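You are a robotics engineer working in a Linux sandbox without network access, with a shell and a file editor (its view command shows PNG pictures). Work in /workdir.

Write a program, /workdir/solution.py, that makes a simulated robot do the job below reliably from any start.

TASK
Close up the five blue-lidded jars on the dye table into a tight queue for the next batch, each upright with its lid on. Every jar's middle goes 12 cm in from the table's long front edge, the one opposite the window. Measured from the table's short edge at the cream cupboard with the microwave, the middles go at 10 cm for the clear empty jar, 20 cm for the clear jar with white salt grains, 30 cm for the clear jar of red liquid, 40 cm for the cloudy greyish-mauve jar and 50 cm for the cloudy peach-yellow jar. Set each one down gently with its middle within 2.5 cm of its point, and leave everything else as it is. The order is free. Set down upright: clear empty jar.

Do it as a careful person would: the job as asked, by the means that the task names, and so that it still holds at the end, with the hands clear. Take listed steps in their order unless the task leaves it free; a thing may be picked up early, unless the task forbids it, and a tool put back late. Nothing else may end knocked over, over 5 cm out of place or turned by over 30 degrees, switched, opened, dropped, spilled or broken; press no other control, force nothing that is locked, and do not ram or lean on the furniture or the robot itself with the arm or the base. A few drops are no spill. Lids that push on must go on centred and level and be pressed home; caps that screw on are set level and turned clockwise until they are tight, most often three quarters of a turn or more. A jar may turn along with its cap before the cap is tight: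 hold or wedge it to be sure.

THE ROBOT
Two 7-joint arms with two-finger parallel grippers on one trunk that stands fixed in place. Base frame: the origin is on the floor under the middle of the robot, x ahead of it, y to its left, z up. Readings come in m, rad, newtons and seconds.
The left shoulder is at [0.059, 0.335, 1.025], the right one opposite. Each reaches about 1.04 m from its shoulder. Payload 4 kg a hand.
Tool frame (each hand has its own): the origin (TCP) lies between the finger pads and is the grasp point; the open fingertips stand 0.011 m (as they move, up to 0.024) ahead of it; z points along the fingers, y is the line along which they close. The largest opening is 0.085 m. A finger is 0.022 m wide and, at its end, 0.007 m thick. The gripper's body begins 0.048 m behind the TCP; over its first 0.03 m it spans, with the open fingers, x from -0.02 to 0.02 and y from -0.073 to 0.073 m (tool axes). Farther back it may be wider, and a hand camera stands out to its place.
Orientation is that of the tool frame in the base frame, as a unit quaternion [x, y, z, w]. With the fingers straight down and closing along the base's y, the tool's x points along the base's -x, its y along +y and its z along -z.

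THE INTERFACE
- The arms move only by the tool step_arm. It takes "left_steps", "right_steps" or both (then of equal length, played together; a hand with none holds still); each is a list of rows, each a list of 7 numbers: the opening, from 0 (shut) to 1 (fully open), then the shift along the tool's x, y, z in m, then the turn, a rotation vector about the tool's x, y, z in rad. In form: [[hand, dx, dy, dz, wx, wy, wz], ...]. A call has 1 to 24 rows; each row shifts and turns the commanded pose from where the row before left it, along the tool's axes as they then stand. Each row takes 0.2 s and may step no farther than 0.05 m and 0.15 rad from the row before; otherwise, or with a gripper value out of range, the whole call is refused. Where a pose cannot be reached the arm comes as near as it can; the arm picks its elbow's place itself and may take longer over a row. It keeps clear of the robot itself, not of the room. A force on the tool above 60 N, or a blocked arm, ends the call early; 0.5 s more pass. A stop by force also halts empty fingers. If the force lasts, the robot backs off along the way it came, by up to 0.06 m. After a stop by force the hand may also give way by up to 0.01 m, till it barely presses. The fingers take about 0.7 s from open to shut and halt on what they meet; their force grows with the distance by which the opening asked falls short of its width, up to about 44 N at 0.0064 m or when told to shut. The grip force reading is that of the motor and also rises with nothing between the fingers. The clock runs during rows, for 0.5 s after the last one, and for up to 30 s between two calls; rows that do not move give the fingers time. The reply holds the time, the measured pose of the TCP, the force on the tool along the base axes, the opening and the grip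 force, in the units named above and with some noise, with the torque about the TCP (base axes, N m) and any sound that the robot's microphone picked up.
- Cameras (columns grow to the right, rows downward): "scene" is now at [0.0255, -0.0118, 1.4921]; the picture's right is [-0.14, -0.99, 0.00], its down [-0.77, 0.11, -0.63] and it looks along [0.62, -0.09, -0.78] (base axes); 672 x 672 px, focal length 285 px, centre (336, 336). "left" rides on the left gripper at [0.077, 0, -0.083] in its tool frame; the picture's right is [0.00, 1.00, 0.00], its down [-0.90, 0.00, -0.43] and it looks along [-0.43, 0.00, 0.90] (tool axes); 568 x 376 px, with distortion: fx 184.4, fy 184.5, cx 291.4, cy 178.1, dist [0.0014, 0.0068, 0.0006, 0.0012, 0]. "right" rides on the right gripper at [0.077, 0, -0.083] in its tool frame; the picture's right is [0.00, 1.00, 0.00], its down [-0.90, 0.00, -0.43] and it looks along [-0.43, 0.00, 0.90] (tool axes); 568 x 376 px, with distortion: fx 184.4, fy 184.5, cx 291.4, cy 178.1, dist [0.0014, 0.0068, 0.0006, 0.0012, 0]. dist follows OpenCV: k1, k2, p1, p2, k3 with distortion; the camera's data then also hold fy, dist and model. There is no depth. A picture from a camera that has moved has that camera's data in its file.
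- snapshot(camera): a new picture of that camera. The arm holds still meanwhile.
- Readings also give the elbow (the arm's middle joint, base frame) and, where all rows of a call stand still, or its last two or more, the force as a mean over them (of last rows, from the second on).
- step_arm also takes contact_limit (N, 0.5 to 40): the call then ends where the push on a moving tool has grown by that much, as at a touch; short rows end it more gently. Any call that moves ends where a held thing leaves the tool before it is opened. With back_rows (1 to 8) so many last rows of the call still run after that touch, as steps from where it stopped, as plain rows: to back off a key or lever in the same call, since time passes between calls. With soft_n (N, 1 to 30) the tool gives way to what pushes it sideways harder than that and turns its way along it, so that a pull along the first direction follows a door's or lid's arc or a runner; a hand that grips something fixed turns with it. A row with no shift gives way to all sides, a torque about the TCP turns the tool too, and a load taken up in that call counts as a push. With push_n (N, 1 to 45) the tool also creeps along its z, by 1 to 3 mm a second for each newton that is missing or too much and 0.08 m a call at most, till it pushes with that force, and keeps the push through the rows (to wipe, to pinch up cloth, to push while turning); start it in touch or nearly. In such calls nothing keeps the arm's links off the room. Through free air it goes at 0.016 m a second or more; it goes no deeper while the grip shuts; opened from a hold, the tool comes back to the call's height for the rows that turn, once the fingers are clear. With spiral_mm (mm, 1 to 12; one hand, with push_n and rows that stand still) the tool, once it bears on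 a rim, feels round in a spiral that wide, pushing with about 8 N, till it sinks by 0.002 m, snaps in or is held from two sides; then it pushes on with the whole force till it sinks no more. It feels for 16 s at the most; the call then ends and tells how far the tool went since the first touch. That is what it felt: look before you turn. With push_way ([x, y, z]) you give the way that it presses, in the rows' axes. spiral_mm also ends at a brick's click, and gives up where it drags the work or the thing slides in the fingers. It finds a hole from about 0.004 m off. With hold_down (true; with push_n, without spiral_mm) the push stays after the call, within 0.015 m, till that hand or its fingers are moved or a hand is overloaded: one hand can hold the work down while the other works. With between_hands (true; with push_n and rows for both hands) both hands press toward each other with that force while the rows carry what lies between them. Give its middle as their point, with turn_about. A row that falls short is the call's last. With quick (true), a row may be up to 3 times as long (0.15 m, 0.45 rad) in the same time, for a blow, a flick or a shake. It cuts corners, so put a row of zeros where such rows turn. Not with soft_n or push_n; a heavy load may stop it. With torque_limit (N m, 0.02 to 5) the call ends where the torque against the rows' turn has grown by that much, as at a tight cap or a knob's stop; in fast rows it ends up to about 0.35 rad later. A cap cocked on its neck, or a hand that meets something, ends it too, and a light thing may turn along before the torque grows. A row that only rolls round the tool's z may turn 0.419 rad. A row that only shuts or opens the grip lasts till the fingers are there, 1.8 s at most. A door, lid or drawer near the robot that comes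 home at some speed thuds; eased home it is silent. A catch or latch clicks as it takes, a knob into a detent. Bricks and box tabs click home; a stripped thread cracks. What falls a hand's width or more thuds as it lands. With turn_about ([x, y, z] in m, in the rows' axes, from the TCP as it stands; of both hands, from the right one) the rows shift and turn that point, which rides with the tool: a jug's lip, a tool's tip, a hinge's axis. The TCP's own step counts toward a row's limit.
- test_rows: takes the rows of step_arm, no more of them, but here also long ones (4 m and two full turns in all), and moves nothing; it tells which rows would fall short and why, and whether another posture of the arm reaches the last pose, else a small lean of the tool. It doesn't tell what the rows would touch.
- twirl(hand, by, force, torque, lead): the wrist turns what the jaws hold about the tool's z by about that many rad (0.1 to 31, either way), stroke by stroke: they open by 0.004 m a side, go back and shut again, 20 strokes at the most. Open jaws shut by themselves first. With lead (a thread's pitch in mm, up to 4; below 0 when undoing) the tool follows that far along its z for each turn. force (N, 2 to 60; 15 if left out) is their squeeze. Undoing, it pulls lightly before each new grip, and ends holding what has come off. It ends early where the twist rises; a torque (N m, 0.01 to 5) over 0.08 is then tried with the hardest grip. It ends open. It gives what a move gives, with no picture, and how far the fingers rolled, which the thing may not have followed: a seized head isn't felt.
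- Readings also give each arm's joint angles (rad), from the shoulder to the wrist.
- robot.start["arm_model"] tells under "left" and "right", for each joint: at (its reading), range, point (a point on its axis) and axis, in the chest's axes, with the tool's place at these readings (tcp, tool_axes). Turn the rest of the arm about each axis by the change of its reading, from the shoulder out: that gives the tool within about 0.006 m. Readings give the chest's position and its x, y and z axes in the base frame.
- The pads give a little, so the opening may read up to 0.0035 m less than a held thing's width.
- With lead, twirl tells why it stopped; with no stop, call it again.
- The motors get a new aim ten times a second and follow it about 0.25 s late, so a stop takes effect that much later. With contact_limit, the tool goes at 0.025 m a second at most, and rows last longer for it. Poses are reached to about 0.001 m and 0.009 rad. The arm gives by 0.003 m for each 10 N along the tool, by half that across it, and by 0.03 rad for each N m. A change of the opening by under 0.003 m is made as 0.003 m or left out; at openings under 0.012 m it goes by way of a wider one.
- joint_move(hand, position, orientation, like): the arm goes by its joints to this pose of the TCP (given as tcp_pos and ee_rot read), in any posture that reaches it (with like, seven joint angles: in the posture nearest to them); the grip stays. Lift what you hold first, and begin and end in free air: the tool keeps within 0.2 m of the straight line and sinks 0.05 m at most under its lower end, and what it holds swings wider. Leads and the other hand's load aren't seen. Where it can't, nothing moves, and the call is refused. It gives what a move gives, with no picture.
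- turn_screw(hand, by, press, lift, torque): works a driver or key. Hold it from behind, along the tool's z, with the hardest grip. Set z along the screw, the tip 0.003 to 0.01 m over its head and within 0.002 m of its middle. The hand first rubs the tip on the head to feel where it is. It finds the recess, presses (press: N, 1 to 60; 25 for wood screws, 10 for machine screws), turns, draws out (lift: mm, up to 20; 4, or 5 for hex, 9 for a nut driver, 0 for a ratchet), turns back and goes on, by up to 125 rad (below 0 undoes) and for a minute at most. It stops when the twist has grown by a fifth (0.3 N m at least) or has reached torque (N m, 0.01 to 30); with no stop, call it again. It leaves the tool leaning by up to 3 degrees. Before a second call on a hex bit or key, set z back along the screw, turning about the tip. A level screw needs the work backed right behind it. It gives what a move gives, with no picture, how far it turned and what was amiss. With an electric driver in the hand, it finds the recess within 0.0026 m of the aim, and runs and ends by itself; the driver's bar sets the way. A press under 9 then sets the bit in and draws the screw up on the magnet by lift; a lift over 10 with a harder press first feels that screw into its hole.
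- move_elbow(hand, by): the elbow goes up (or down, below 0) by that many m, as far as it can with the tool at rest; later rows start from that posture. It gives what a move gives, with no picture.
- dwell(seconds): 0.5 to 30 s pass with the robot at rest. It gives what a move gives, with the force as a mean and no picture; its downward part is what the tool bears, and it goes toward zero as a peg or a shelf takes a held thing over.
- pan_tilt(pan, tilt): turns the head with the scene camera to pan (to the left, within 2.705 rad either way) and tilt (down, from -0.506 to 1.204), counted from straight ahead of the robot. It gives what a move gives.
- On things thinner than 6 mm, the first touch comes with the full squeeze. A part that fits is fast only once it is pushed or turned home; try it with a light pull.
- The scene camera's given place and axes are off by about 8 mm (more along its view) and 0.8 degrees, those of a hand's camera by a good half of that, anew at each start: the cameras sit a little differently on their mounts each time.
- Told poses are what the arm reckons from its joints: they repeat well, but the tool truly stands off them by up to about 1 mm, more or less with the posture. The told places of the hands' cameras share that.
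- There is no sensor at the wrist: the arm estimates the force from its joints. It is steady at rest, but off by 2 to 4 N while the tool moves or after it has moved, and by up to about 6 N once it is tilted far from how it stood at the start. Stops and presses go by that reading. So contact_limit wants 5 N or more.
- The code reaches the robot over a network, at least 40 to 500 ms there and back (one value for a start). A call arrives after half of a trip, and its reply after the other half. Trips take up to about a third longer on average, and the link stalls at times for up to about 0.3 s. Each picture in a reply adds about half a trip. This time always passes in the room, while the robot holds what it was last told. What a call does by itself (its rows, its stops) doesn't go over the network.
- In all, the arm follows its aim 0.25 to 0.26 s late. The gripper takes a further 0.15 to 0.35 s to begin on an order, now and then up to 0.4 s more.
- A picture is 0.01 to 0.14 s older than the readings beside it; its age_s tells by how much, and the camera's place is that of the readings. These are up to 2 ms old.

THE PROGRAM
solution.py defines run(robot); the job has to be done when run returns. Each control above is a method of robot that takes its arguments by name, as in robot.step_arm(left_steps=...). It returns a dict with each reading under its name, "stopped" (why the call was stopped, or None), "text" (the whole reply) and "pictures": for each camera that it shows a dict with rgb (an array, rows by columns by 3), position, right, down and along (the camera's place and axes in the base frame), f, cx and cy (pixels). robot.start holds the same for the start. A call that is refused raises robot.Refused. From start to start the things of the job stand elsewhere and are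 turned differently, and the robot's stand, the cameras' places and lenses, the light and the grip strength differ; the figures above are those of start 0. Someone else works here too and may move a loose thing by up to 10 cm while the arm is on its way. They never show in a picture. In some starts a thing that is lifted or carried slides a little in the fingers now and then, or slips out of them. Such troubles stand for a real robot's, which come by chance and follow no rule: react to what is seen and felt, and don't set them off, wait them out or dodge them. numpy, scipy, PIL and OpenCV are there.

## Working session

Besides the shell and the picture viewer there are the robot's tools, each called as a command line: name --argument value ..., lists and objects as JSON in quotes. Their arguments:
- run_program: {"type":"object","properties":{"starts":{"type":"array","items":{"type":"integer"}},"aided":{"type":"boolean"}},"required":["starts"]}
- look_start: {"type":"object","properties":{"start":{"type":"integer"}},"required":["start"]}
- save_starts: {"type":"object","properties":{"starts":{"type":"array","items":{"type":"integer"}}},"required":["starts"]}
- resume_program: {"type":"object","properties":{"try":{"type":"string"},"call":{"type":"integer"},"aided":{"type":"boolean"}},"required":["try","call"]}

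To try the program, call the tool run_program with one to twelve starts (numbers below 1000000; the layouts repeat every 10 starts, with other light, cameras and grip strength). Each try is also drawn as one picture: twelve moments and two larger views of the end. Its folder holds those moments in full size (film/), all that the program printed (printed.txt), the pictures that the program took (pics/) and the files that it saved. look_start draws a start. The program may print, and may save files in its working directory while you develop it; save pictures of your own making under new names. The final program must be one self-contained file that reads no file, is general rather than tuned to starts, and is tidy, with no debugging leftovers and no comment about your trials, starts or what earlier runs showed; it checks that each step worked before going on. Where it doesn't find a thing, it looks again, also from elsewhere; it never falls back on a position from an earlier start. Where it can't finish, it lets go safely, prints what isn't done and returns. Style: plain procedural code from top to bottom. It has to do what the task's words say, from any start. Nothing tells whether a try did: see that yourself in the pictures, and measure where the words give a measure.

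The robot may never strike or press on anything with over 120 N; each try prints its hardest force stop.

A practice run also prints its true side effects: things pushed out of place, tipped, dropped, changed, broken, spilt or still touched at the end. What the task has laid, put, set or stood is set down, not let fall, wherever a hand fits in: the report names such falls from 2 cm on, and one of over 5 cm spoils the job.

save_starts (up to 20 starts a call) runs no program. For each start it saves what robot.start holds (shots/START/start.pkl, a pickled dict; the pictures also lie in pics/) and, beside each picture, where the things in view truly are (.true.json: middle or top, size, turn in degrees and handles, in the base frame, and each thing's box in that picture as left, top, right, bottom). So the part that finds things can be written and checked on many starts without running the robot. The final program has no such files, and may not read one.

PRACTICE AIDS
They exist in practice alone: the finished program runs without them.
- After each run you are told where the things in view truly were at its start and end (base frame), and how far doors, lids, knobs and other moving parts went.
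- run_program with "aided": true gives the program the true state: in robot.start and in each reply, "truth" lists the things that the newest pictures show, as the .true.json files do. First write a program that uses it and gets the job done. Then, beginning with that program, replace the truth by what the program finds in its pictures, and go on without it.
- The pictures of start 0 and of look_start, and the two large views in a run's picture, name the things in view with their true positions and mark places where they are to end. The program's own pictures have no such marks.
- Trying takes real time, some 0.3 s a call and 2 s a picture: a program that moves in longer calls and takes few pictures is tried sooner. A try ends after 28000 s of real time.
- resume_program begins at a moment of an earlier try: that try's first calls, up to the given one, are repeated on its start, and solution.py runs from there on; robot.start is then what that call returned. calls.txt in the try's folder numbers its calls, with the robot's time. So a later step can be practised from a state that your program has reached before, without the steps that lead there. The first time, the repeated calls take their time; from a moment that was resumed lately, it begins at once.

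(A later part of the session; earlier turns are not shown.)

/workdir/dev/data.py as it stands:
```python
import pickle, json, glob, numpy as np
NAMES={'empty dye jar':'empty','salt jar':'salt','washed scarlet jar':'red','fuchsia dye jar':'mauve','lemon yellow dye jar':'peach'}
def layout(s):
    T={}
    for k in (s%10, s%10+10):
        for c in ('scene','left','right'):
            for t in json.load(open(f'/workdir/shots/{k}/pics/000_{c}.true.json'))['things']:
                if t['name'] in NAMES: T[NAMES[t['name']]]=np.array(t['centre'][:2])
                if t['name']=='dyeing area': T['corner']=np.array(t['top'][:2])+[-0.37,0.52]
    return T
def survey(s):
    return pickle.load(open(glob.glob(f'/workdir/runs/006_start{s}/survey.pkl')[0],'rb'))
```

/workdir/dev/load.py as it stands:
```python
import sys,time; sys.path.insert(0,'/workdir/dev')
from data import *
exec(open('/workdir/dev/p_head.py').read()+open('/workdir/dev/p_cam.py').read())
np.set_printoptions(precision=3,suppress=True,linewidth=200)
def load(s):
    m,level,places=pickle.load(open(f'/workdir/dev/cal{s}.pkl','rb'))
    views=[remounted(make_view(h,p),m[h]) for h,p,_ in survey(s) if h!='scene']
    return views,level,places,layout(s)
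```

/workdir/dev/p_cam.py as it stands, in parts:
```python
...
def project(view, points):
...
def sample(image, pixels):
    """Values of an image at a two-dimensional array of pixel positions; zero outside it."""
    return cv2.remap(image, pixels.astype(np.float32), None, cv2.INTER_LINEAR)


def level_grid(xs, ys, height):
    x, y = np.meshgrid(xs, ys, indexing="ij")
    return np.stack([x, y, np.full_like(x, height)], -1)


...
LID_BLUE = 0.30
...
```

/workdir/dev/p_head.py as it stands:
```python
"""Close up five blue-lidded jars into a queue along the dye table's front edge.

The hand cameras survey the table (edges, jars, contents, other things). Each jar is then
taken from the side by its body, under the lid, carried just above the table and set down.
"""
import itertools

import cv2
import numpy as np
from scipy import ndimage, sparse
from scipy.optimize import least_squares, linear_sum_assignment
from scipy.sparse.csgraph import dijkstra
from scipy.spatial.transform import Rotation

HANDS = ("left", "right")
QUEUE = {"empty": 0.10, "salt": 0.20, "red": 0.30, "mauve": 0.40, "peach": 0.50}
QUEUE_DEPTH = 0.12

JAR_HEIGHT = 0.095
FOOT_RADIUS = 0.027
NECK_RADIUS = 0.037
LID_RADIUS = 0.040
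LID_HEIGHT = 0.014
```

View /workdir/pics/a.png

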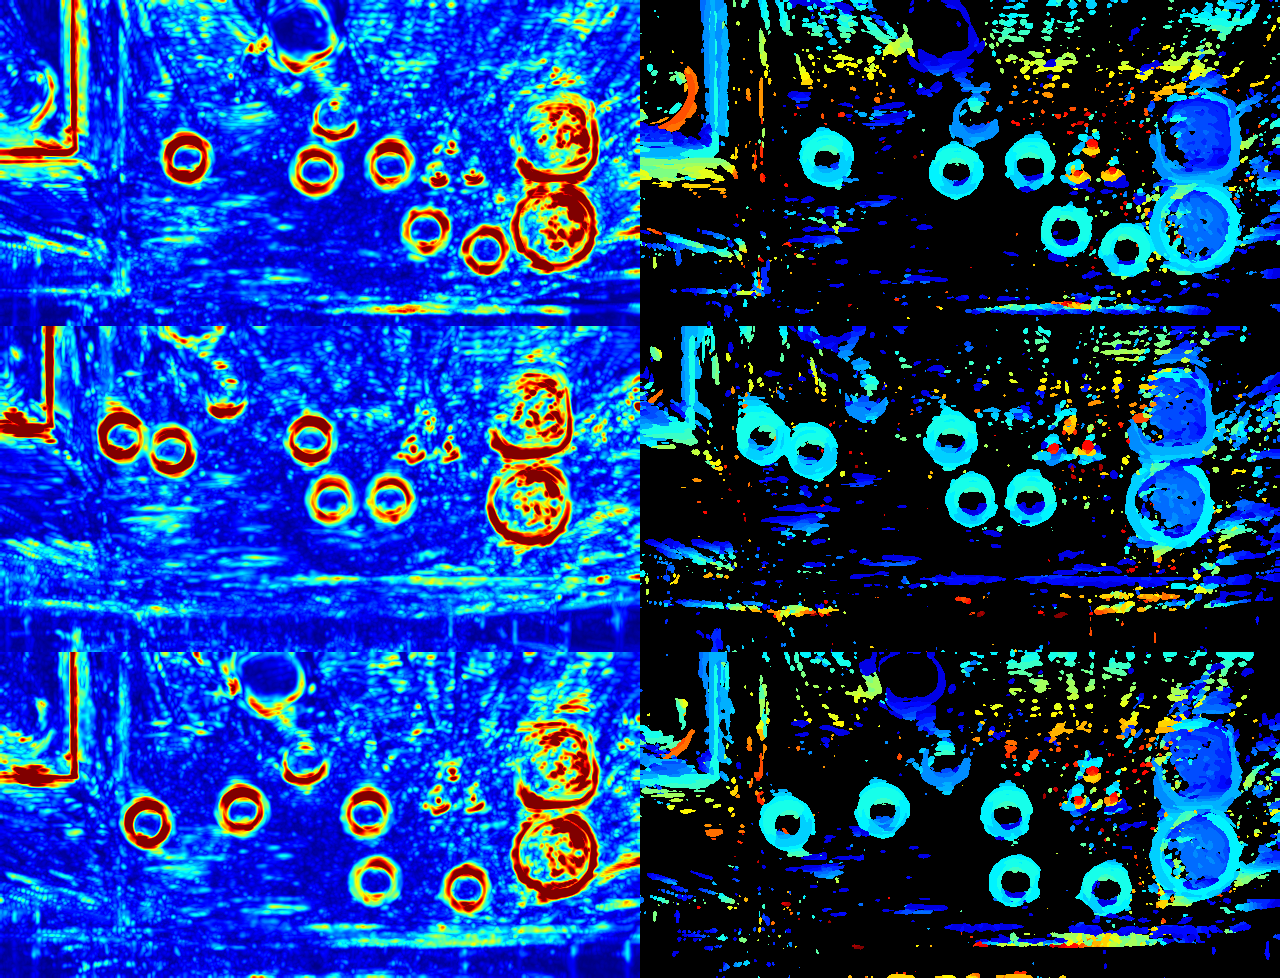

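```bash
cd /workdir; sed -i '/DEBUG(front, side)/d' dev/p_table.py; cat > dev/t_st.py <<'EOF'
exec(open('/workdir/dev/load.py').read())
exec(open('/workdir/dev/p_table.py').read())
def sweep(views,height):
    cell=0.0025
    xs,ys=0.45+cell*np.arange(256),-0.72+cell*np.arange(512)
    zs=height+np.arange(-0.016,0.245,0.008)
    vol=[]
    F=[np.dstack([np.log(cv2.GaussianBlur(v['rgb'],(0,0),0.8)+10),v['clear']]).astype(np.float32) for v in views]
    for z in zs:
        g=level_grid(xs.reshape(-1,4).mean(1),ys.reshape(-1,4).mean(1),z)
        S=0;Q=0;N=0
        for v,f in zip(views,F):
            w=sample(f,cv2.resize(project(v,g).astype(np.float32),None,fx=4,fy=4))
            ok=cv2.erode((w[...,3]>0.99).astype(np.float32),None)
            c=np.ascontiguousarray(w[...,:3])
            a=np.dstack([cv2.Sobel(c,-1,1,0),cv2.Sobel(c,-1,0,1)])
            e=np.einsum('ijk,ijk->ij',a,a)
            k=ok/np.sqrt(cv2.GaussianBlur(e*ok,(0,0),1.5)+0.3**2)
            S=S+a*k[...,None]; Q=Q+e*k*k; N=N+ok
        sc=cv2.GaussianBlur((np.einsum('ijk,ijk->ij',S,S)-Q)/np.maximum(N*(N-1),40),(0,0),1.2)
        vol.append(sc)
    return xs,ys,zs,np.array(vol)
for s in range(20,30):
    views,level,places,T=load(s)
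    t=time.time()
    xs,ys,zs,vol=sweep(views,level-JAR_HEIGHT)
    print(time.time()-t)
    np.savez(f'/tmp/vol{s}.npz',xs=xs,ys=ys,zs=zs,vol=vol)
EOF
python3 dev/t_st.py
cat > dev/t_st2.py <<'EOF'
exec(open('/workdir/dev/load.py').read())
out=[]
for s in (21,23,25,27):
    d=np.load(f'/tmp/vol{s}.npz'); xs,ys,zs,vol=d['xs'],d['ys'],d['zs'],d['vol']
    sc=vol[7:].max(0); h=zs[7:][vol[7:].argmax(0)]-zs[2]
    pk=vol-np.maximum(0,np.maximum(np.roll(vol,3,0),np.roll(vol,-3,0)))
    sp=pk[7:].max(0)
    a=cv2.applyColorMap(np.clip(sc/0.8*255,0,255).astype(np.uint8),cv2.COLORMAP_JET)
    c=cv2.applyColorMap(np.clip(sp/0.8*255,0,255).astype(np.uint8),cv2.COLORMAP_JET)
    b=cv2.applyColorMap(np.clip(h/0.24*255,0,255).astype(np.uint8),cv2.COLORMAP_JET); b[sc<0.35]=0
    out.append(np.hstack([a[::-1,::-1],c[::-1,::-1],b[::-1,::-1]]))
cv2.imwrite('pics/a.png',np.vstack(out))
EOF
python3 dev/t_st2.py
```

```text
9.441846370697021
8.221179962158203
7.803560018539429
8.114720106124878
7.897002220153809
7.796687602996826
8.044379472732544
7.8720433712005615
8.327680110931396
8.033556938171387
```

View /workdir/pics/a.png

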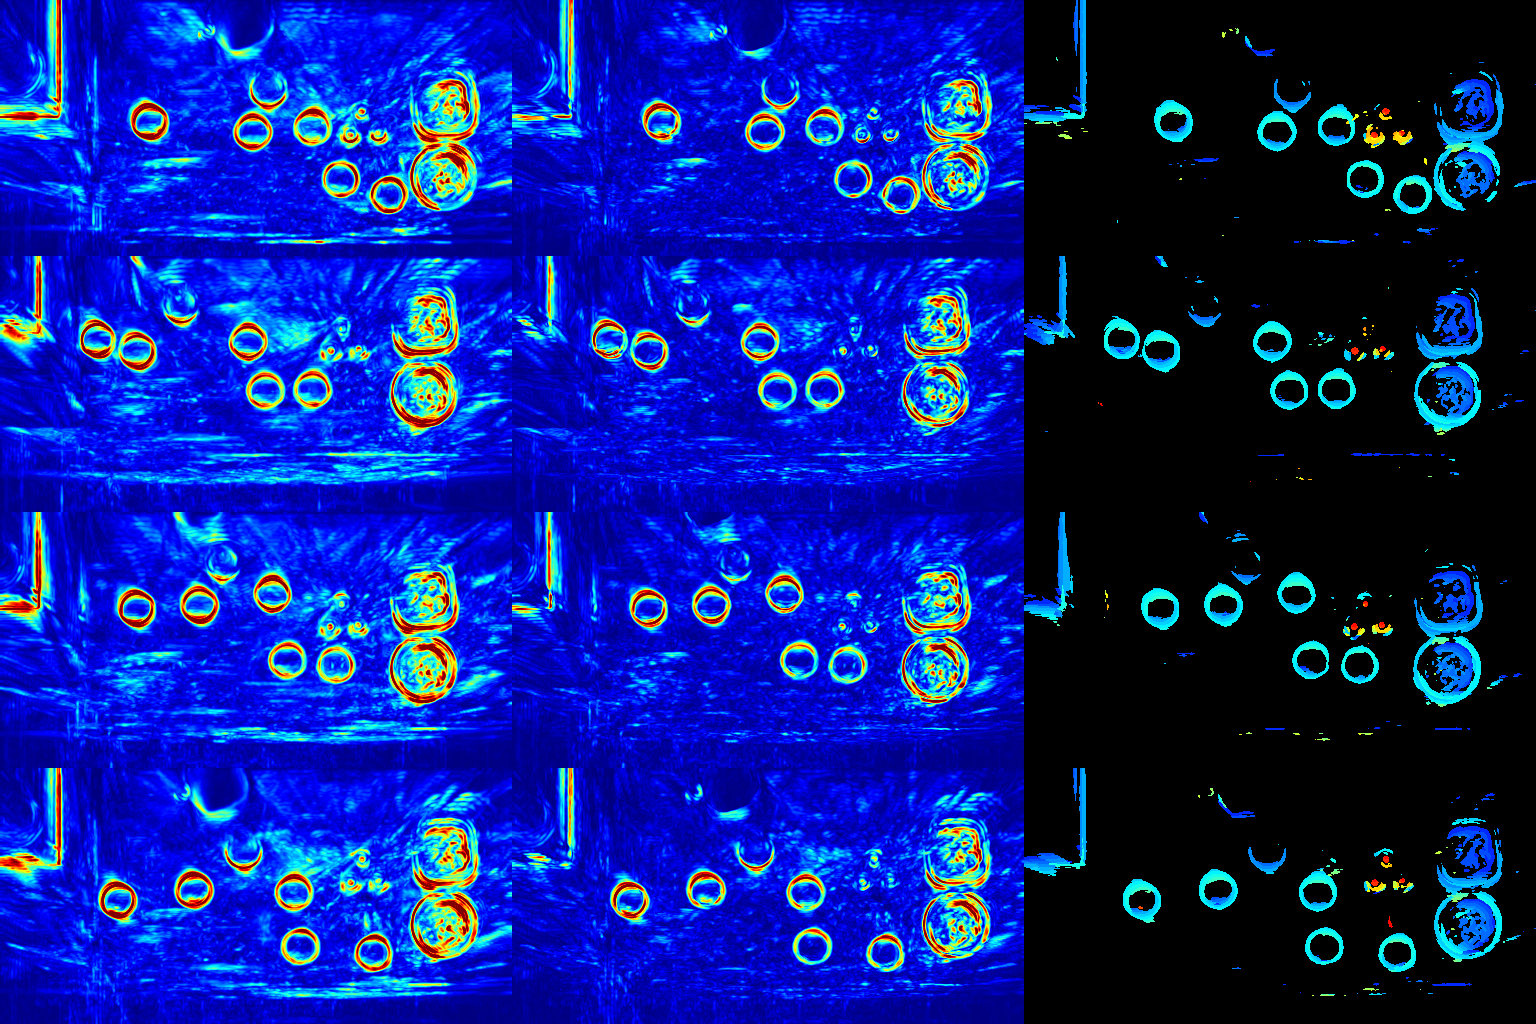

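```bash
cd /workdir; cat > dev/t_st2.py <<'EOF'
exec(open('/workdir/dev/load.py').read())
out=[]
for s in range(20,30):
    views,level,places,T=load(s)
    d=np.load(f'/tmp/vol{s}.npz'); xs,ys,zs,vol=d['xs'],d['ys'],d['zs'],d['vol']
    k,i,j=np.nonzero(vol>0.3); P=np.column_stack([xs[i],ys[j],zs[k]]); sc=vol[k,i,j]
    wins=np.zeros(len(sc)); seen=np.zeros(len(sc))
    for v in views:
        px=np.round(project(v,P)).astype(int)
        ok=(px>=0).all(1)&(px<[568,376]).all(1); ok[ok]=v['clear'][px[ok,1],px[ok,0]]>0
        best=np.zeros((376,568),np.float32); np.maximum.at(best,(px[ok,1],px[ok,0]),sc[ok]); best=cv2.dilate(best,None)
        wins[ok]+=sc[ok]>0.8*best[px[ok,1],px[ok,0]]; seen+=ok
    keep=(wins>0.6*seen)&(P[:,2]>zs[2]+0.035)&(P[:,0]>T['corner'][0]+0.02)
    conf=np.zeros(vol.shape[1:]); np.maximum.at(conf,(i[keep],j[keep]),sc[keep])
    im=np.zeros(conf.shape+(3,),np.uint8)
    im[conf>0.3]=(255,80,0); im[conf>0.36]=(0,200,0); im[conf>0.42]=(0,255,255); im[conf>0.5]=(0,0,255)
    c=T['corner']
    for b,r in (((0.262,-0.647),0.0245),((0.266,-0.717),0.0245),((0.32,-0.675),0.0245),((0.376,-0.295),0.04)):
        p=c+b; cv2.circle(im,(int((p[1]-ys[0])/0.0025),int((p[0]-xs[0])/0.0025)),int(r/0.0025),(255,255,255))
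    out.append(im[::-1,::-1]); print(len(sc))
out+= [out[0]*0]*2
cv2.imwrite('pics/a.png',np.vstack([np.hstack(out[i:i+3]) for i in range(0,12,3)]))
EOF
python3 dev/t_st2.py
```

```text
77414
80472
84703
81431
82952
85455
78449
77283
86567
85279
```

View /workdir/pics/a.png

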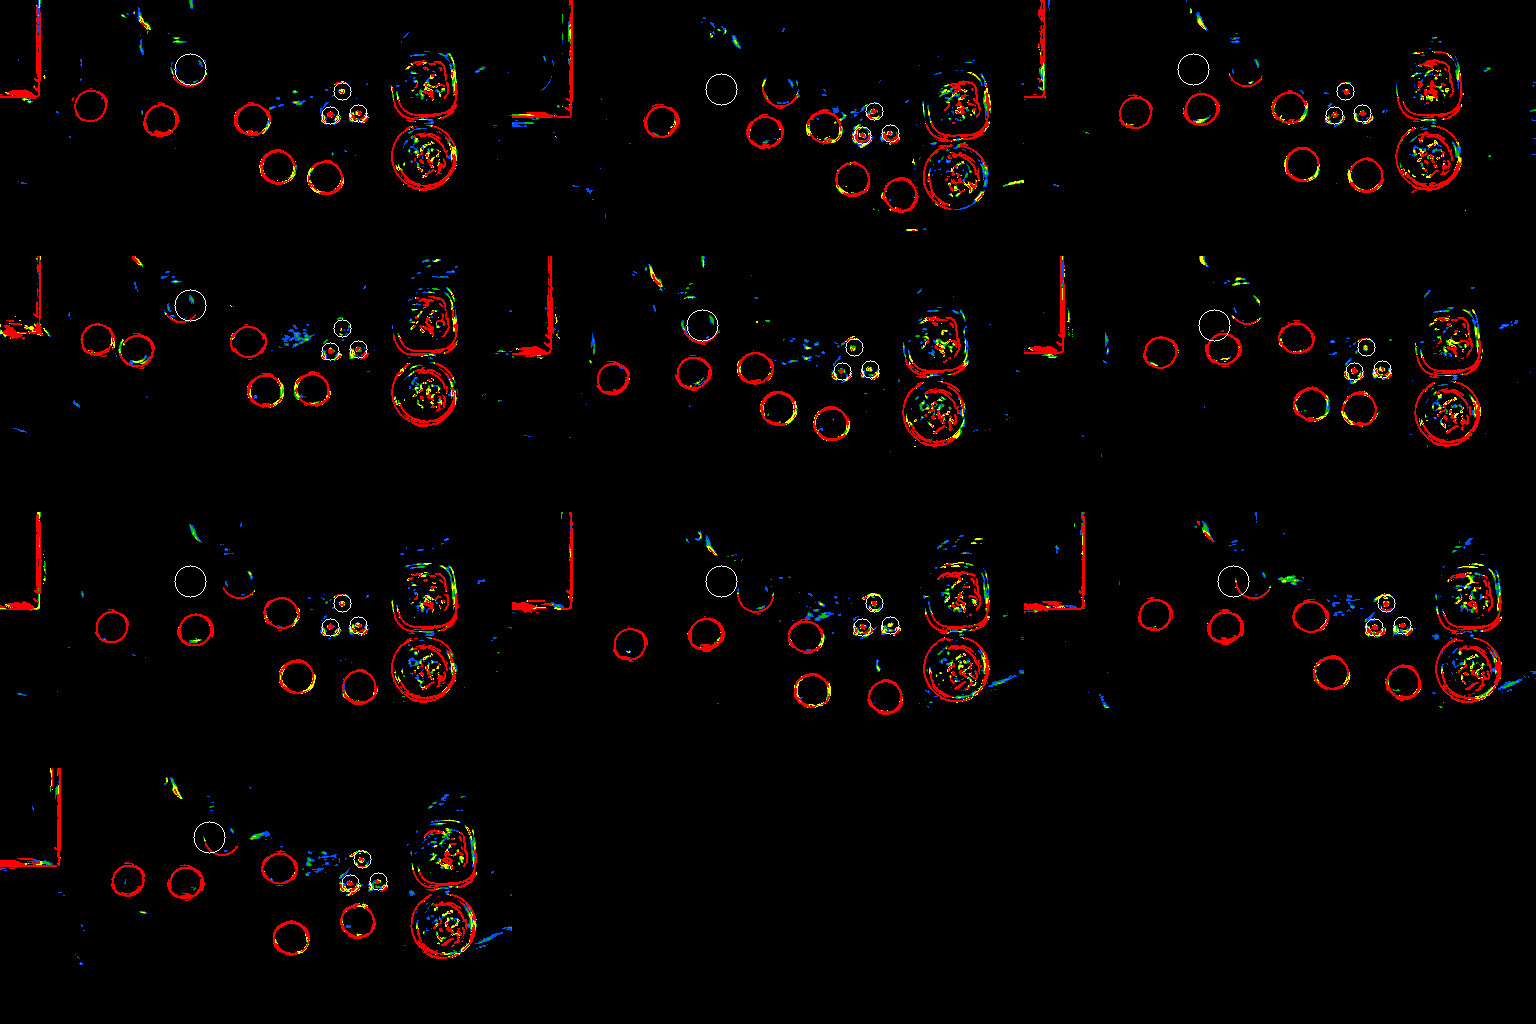

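```bash
cd /workdir; cat > dev/p_kind.py <<'EOF'


# ---------------------------------------------------------------- what is in the jars

def hidden(view, points, places, height):
    """Which points lie behind a lid or behind the body of one of these jars."""
    hide = sample(view["clear"], project(view, points)[None])[0] < 0.99
    hide |= sample(view["blue"], project(view, points)[None])[0] > LID_BLUE
    for z in height + np.linspace(0.02, JAR_HEIGHT, 6):
        share = (z - points[:, 2:]) / (view["position"][2] - points[:, 2:])
        crossing = (points + share * (view["position"] - points))[:, :2]
        for place in places:
            hide |= np.linalg.norm(crossing - place, axis=1) < LID_RADIUS + 0.003
    return hide


def contents(views, place, others, height):
    """Colour and graininess at the bottom of the jar at `place`, over the views that show it."""
    spots = level_grid(*[np.linspace(-0.018, 0.018, 15)] * 2, 0).reshape(-1, 3)
    spots = spots[np.linalg.norm(spots, axis=1) <= 0.018] + np.r_[place, height + 0.005]
    features = []
    for view in views:
        shown = ~hidden(view, spots, others, height)
        if shown.mean() < 0.7 or np.linalg.norm(spots[0] - view["position"]) > 0.62:
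            continue
        pixels = project(view, spots[shown])[None]
        colour = np.log(np.median(sample(view["rgb"], pixels)[0], 0) + 10)
        bright = np.log(view["rgb"].mean(2) + 10)
        detail = cv2.GaussianBlur(bright, (0, 0), 0.6) - cv2.GaussianBlur(bright, (0, 0), 1.8)
        grain = np.median(np.abs(sample(detail, pixels)))
        features.append([colour[0] - colour[1], colour[1] - colour[2], colour.mean(), np.log(grain + 1e-3)])
    return np.array(features)
EOF
cat > dev/t_kind.py <<'EOF'
exec(open('/workdir/dev/load.py').read())
exec(open('/workdir/dev/p_kind.py').read())
R={k:[] for k in QUEUE}
for s in range(20,30):
    views,level,places,T=load(s)
    for k in QUEUE:
        f=contents(views,T[k],[T[o] for o in QUEUE if o!=k],0.8)
        R[k].append(np.r_[np.median(f,0),len(f),np.percentile(f[:,3],[25,75])])
for k in R: print(k); print(np.array(R[k]).T.round(2))
EOF
python3 dev/t_kind.py
```

```text
empty
[[ 0.03  0.04  0.04  0.03  0.04  0.05  0.04  0.02  0.05  0.06]
 [-0.09 -0.08 -0.11 -0.09 -0.06 -0.11 -0.12 -0.09 -0.07 -0.05]
 [ 4.68  4.68  4.84  4.77  4.78  4.69  4.79  4.84  4.84  4.92]
 [-4.83 -4.56 -4.9  -3.27 -3.3  -5.01 -4.92 -4.67 -4.65 -3.02]
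 [ 6.    9.    7.    5.    8.    9.    9.    9.    9.    9.  ]
 [-4.89 -5.07 -5.   -3.86 -3.97 -5.24 -4.98 -4.71 -4.9  -3.67]
 [-4.7  -3.66 -3.99 -3.1  -2.69 -5.   -4.65 -4.39 -4.04 -2.87]]
salt
[[ 0.01  0.02  0.01 -0.   -0.    0.01 -0.    0.01  0.01  0.02]
 [-0.08 -0.06 -0.11 -0.11 -0.1  -0.1  -0.11 -0.11 -0.09 -0.09]
 [ 4.83  4.8   4.78  4.83  4.82  4.71  4.85  4.82  4.89  4.87]
 [-3.33 -3.49 -3.48 -3.52 -3.75 -3.66 -3.8  -3.87 -4.02 -3.72]
 [14.   11.   13.    9.   10.   11.   11.   12.   10.   11.  ]
 [-3.39 -3.75 -3.55 -3.64 -3.93 -3.76 -3.86 -4.   -4.27 -3.9 ]
 [-3.1  -3.43 -3.15 -3.28 -3.67 -3.52 -3.73 -3.84 -3.9  -3.67]]
red
[[ 0.31  0.36  0.37  0.43  0.37  0.43  0.37  0.35  0.31  0.37]
 [-0.13 -0.15 -0.18 -0.16 -0.14 -0.13 -0.17 -0.11 -0.08 -0.12]
 [ 4.71  4.55  4.69  4.72  4.74  4.61  4.64  4.72  4.8   4.77]
 [-3.02 -4.84 -5.01 -5.32 -4.75 -5.16 -4.71 -3.52 -3.44 -3.41]
 [ 9.   14.    9.    9.   11.   12.   11.   11.   11.   11.  ]
 [-4.7  -4.94 -5.07 -5.46 -5.08 -5.26 -5.24 -4.34 -3.93 -5.11]
 [-2.6  -4.72 -4.94 -5.24 -3.42 -4.86 -4.62 -3.21 -3.04 -3.24]]
mauve
[[ 0.11  0.13  0.1   0.1   0.12  0.1   0.11  0.11  0.12  0.12]
 [-0.13 -0.12 -0.17 -0.15 -0.13 -0.15 -0.15 -0.13 -0.13 -0.12]
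 [ 4.48  4.22  4.54  4.85  4.55  4.56  4.6   4.49  4.51  4.56]
 [-4.54 -4.82 -4.67 -4.9  -4.46 -4.86 -4.58 -4.52 -4.44 -4.94]
 [ 8.    4.    9.   13.    9.   11.    8.    8.    8.    8.  ]
 [-4.77 -4.92 -4.83 -5.09 -4.84 -4.99 -4.84 -4.78 -4.81 -5.18]
 [-4.4  -4.73 -4.62 -4.76 -4.3  -4.74 -4.49 -4.44 -4.3  -4.84]]
peach
[[ 0.19  0.21  0.17  0.14  0.17  0.17  0.2   0.17  0.22  0.2 ]
 [ 0.04  0.22  0.07 -0.03  0.03  0.05  0.16  0.18  0.23  0.08]
 [ 4.45  4.44  4.57  4.96  4.55  4.61  4.62  4.68  4.65  4.86]
 [-4.22 -4.29 -4.43 -4.61 -4.37 -4.31 -4.38 -4.22 -4.02 -4.67]
 [ 7.    3.    4.   10.    7.    7.    4.    4.    5.    6.  ]
 [-4.37 -4.38 -4.54 -4.81 -4.57 -4.43 -4.44 -4.38 -4.26 -4.79]
 [-3.85 -4.22 -4.3  -4.38 -4.32 -4.1  -4.32 -4.06 -3.98 -4.24]]
```

```bash
cd /workdir; cat > dev/t_kind2.py <<'EOF'
exec(open('/workdir/dev/load.py').read())
exec(open('/workdir/dev/p_kind.py').read())
out=[]
for s in (20,23,24,27,28,29):
    views,level,places,T=load(s)
    for k in ('empty','salt'):
        row=[]
        for v in views:
            g=level_grid(T[k][0]-np.linspace(-0.04,0.04,84),T[k][1]-np.linspace(-0.04,0.04,84),0.803)
            im=cv2.remap(v['rgb'],project(v,g).astype(np.float32),None,cv2.INTER_CUBIC)*1.3
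            row.append(im)
        out.append(np.hstack(row))
cv2.imwrite('pics/a.png',np.clip(np.vstack(out),0,255).astype(np.uint8)[...,::-1])
EOF
python3 dev/t_kind2.py
```

```text
(no output)
```

View /workdir/pics/a.png

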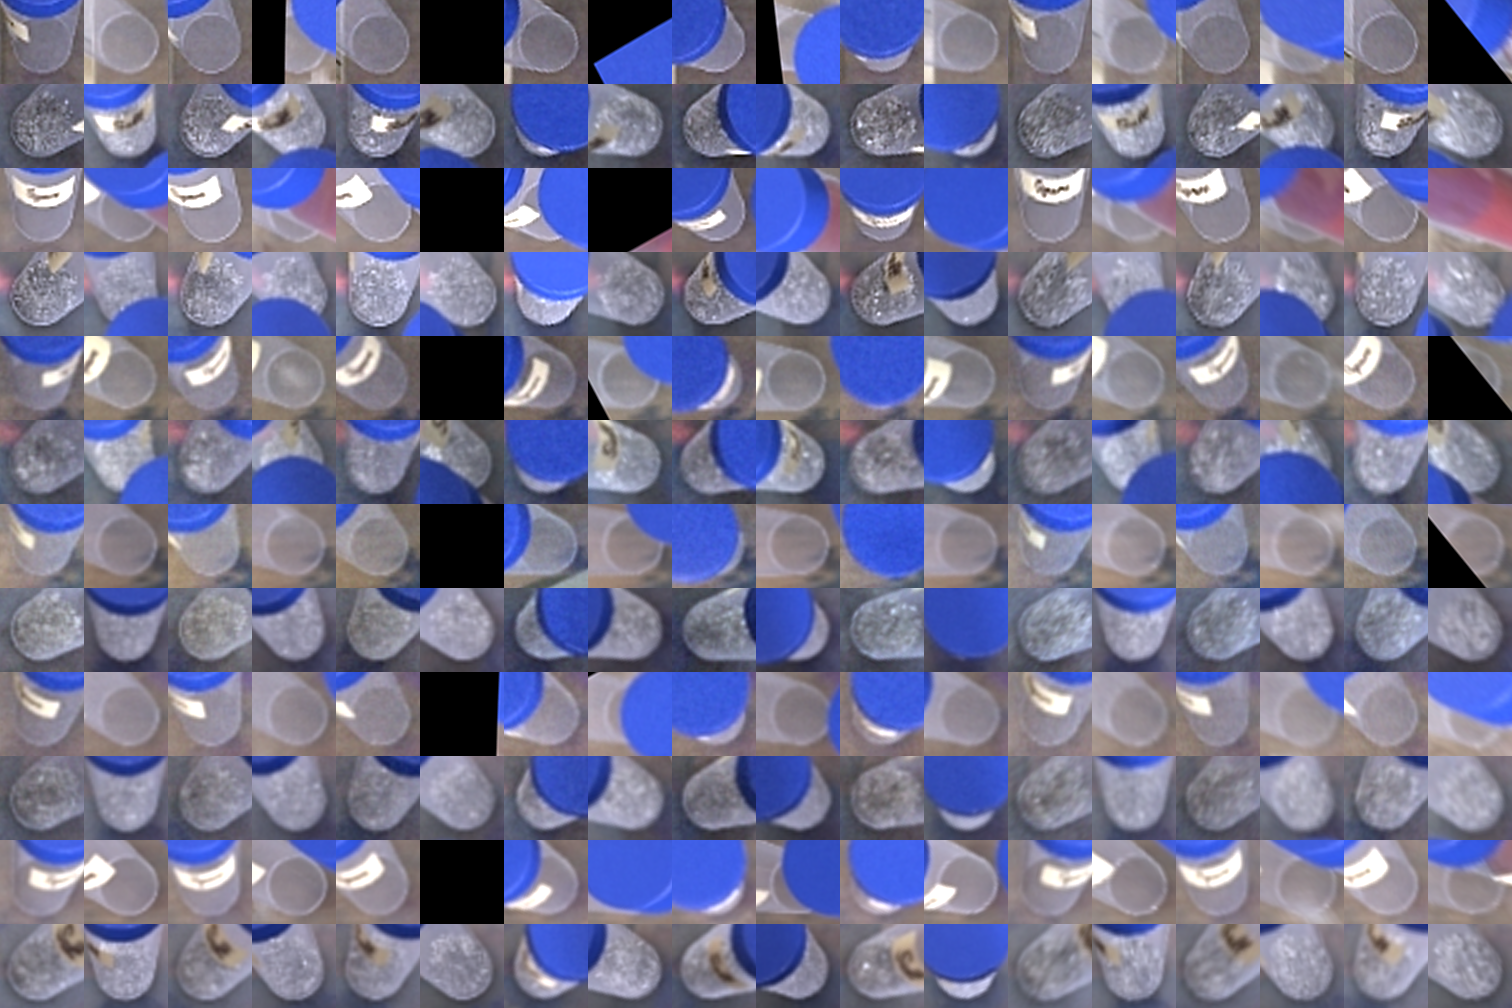

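```bash
cd /workdir; python3 - <<'EOF'
s=open('dev/p_kind.py').read()
a=s.index("def contents")
s=s[:a]+'''def contents(views, place, others, height):
    """Redness, yellowness and graininess at the bottom of the jar at `place`, or None if unseen."""
    spots = level_grid(*[np.linspace(-0.02, 0.02, 21)] * 2, 0).reshape(-1, 3)
    spots = spots[np.linalg.norm(spots, axis=1) <= 0.02] + np.r_[place, height + 0.004]
    colours, grains = [], []
    for view in views:
        shown = ~hidden(view, spots, others, height)
        if shown.mean() < 0.5 or np.linalg.norm(spots[0] - view["position"]) > 0.62:
            continue
        pixels = project(view, spots[shown])[None]
        colour = np.log(np.median(sample(view["rgb"], pixels)[0], 0) + 10)
        colours.append([colour[0] - colour[1], colour[1] - colour[2]])
        smooth = np.log(cv2.GaussianBlur(view["rgb"], (0, 0), 0.8) + 10)
        label = (smooth[..., 0] - smooth[..., 2] > 0.12) | (smooth[..., 0] > np.log(220))
        bare = sample(cv2.dilate(label.astype(np.float32), np.ones((5, 5))), pixels) == 0
        bright = smooth.mean(2)
        if bare.sum() > 0.3 * len(spots):
            detail = sample(bright - cv2.medianBlur(bright, 5), pixels)[bare]
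            grains.append(np.abs(detail).mean())
    return np.median(colours, 0), np.log(grains)
'''
open('dev/p_kind.py','w').write(s)
EOF
cat > dev/t_kind.py <<'EOF'
exec(open('/workdir/dev/load.py').read())
exec(open('/workdir/dev/p_kind.py').read())
for s in range(20,30):
    views,level,places,T=load(s)
    for k in ('empty','salt','mauve'):
        c,g=contents(views,T[k],[T[o] for o in QUEUE if o!=k],0.8)
        print(s,k,c.round(2),np.sort(g).round(1))
EOF
python3 dev/t_kind.py
```

```text
20 empty [ 0.03 -0.09] [-5.3 -5.2 -5.2 -5.1 -4.5 -4.4]
20 salt [ 0.01 -0.09] [-4.3 -4.2 -4.  -3.9 -3.9 -3.7 -3.6 -3.6 -3.6 -3.6 -3.5 -3.4 -3.3 -3.2]
20 mauve [ 0.11 -0.14] [-6.3 -5.3 -5.3 -5.3 -5.2 -4.9 -4.8 -4.6 -4.5]
21 empty [ 0.04 -0.08] [-6.  -5.8 -5.5 -5.4 -5.1 -5.1 -4.4 -4.4 -4.1]
21 salt [ 0.01 -0.07] [-4.3 -4.2 -4.2 -4.1 -3.8 -3.8 -3.7 -3.7 -3.7 -3.7 -3.6 -3.6]
21 mauve [ 0.12 -0.12] [-5.8 -5.7 -5.5 -5.3 -4.9]
22 empty [ 0.04 -0.11] [-5.6 -5.5 -5.4 -5.3 -5.1 -4.6 -3.8]
22 salt [ 0.01 -0.11] [-4.2 -3.8 -3.7 -3.7 -3.7 -3.7 -3.6 -3.6 -3.5 -3.4 -3.2 -3.2 -3.1 -3. ]
22 mauve [ 0.1  -0.17] [-5.7 -5.4 -5.4 -5.3 -5.3 -5.2 -5.1 -4.8 -4.7 -4.6 -4.6]
23 empty [ 0.04 -0.09] [-5.6 -5.6 -5.4 -5.4 -5.1]
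23 salt [-0.   -0.11] [-4.3 -4.  -3.9 -3.9 -3.9 -3.8 -3.7 -3.6 -3.6 -3.6 -3.5]
23 mauve [ 0.1  -0.15] [-7.2 -6.9 -6.7 -6.6 -6.3 -6.  -5.8 -5.6 -5.5 -5.4 -5.4 -5.3 -5.3 -5.1 -4.9]
24 empty [ 0.04 -0.07] [-5.2 -5.  -4.7 -4.1 -4.1 -3.8 -3.8 -3.6]
24 salt [-0.  -0.1] [-4.4 -4.4 -4.3 -4.1 -4.1 -4.  -3.9 -3.9 -3.8 -3.8 -3.8 -3.8]
24 mauve [ 0.09 -0.15] [-5.8 -5.7 -5.6 -4.9 -4.9 -4.8 -4.8 -4.8 -4.7 -4.6 -4.6]
25 empty [ 0.05 -0.11] [-5.9 -5.8 -5.8 -5.8 -5.6 -5.6 -5.6 -5.4 -5.2]
25 salt [ 0.01 -0.09] [-4.7 -4.3 -4.2 -4.1 -4.  -3.9 -3.9 -3.7 -3.7 -3.7 -3.5 -3.  -3. ]
25 mauve [ 0.09 -0.16] [-6.6 -6.  -5.8 -5.7 -5.7 -5.6 -5.3 -5.3 -5.3 -5.1 -5.1 -5.  -4.9]
26 empty [ 0.04 -0.12] [-5.6 -5.5 -5.3 -5.3 -5.3 -5.2 -5.1 -5.1 -5. ]
26 salt [-0.01 -0.12] [-4.3 -4.3 -4.2 -4.1 -4.1 -4.  -4.  -4.  -4.  -4.  -3.9 -3.8]
26 mauve [ 0.09 -0.16] [-7.  -6.3 -5.4 -5.2 -5.2 -5.1 -4.9 -4.8 -4.7 -4.6]
27 empty [ 0.02 -0.1 ] [-5.3 -5.3 -5.  -4.9 -4.9 -4.8 -4.8 -4.8 -4. ]
27 salt [ 0.01 -0.11] [-4.4 -4.4 -4.3 -4.3 -4.3 -4.2 -4.1 -4.  -4.  -4.  -4.  -3.9]
27 mauve [ 0.11 -0.13] [-6.9 -6.  -5.5 -5.  -4.9 -4.9 -4.9 -4.7 -4.7]
28 empty [ 0.05 -0.07] [-5.7 -5.4 -5.3 -5.3 -5.3 -5.2 -4.9 -4.8 -3.9]
28 salt [ 0.01 -0.1 ] [-4.6 -4.6 -4.5 -4.4 -4.3 -4.2 -4.2 -4.1 -4.1 -4.1]
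28 mauve [ 0.12 -0.14] [-6.2 -5.8 -5.2 -5.2 -5.  -5.  -4.9 -4.5]
29 empty [ 0.06 -0.06] [-5.6 -5.5 -5.4 -5.4 -5.4 -5.3 -5.1 -4.9 -4.6]
29 salt [ 0.01 -0.1 ] [-4.2 -4.2 -4.2 -4.2 -4.2 -4.2 -4.1 -4.  -4.  -3.9 -3.9]
29 mauve [ 0.12 -0.13] [-7.3 -7.2 -6.  -5.7 -5.6 -5.4 -5.1 -5.  -4.9 -4.8 -4.8]
```

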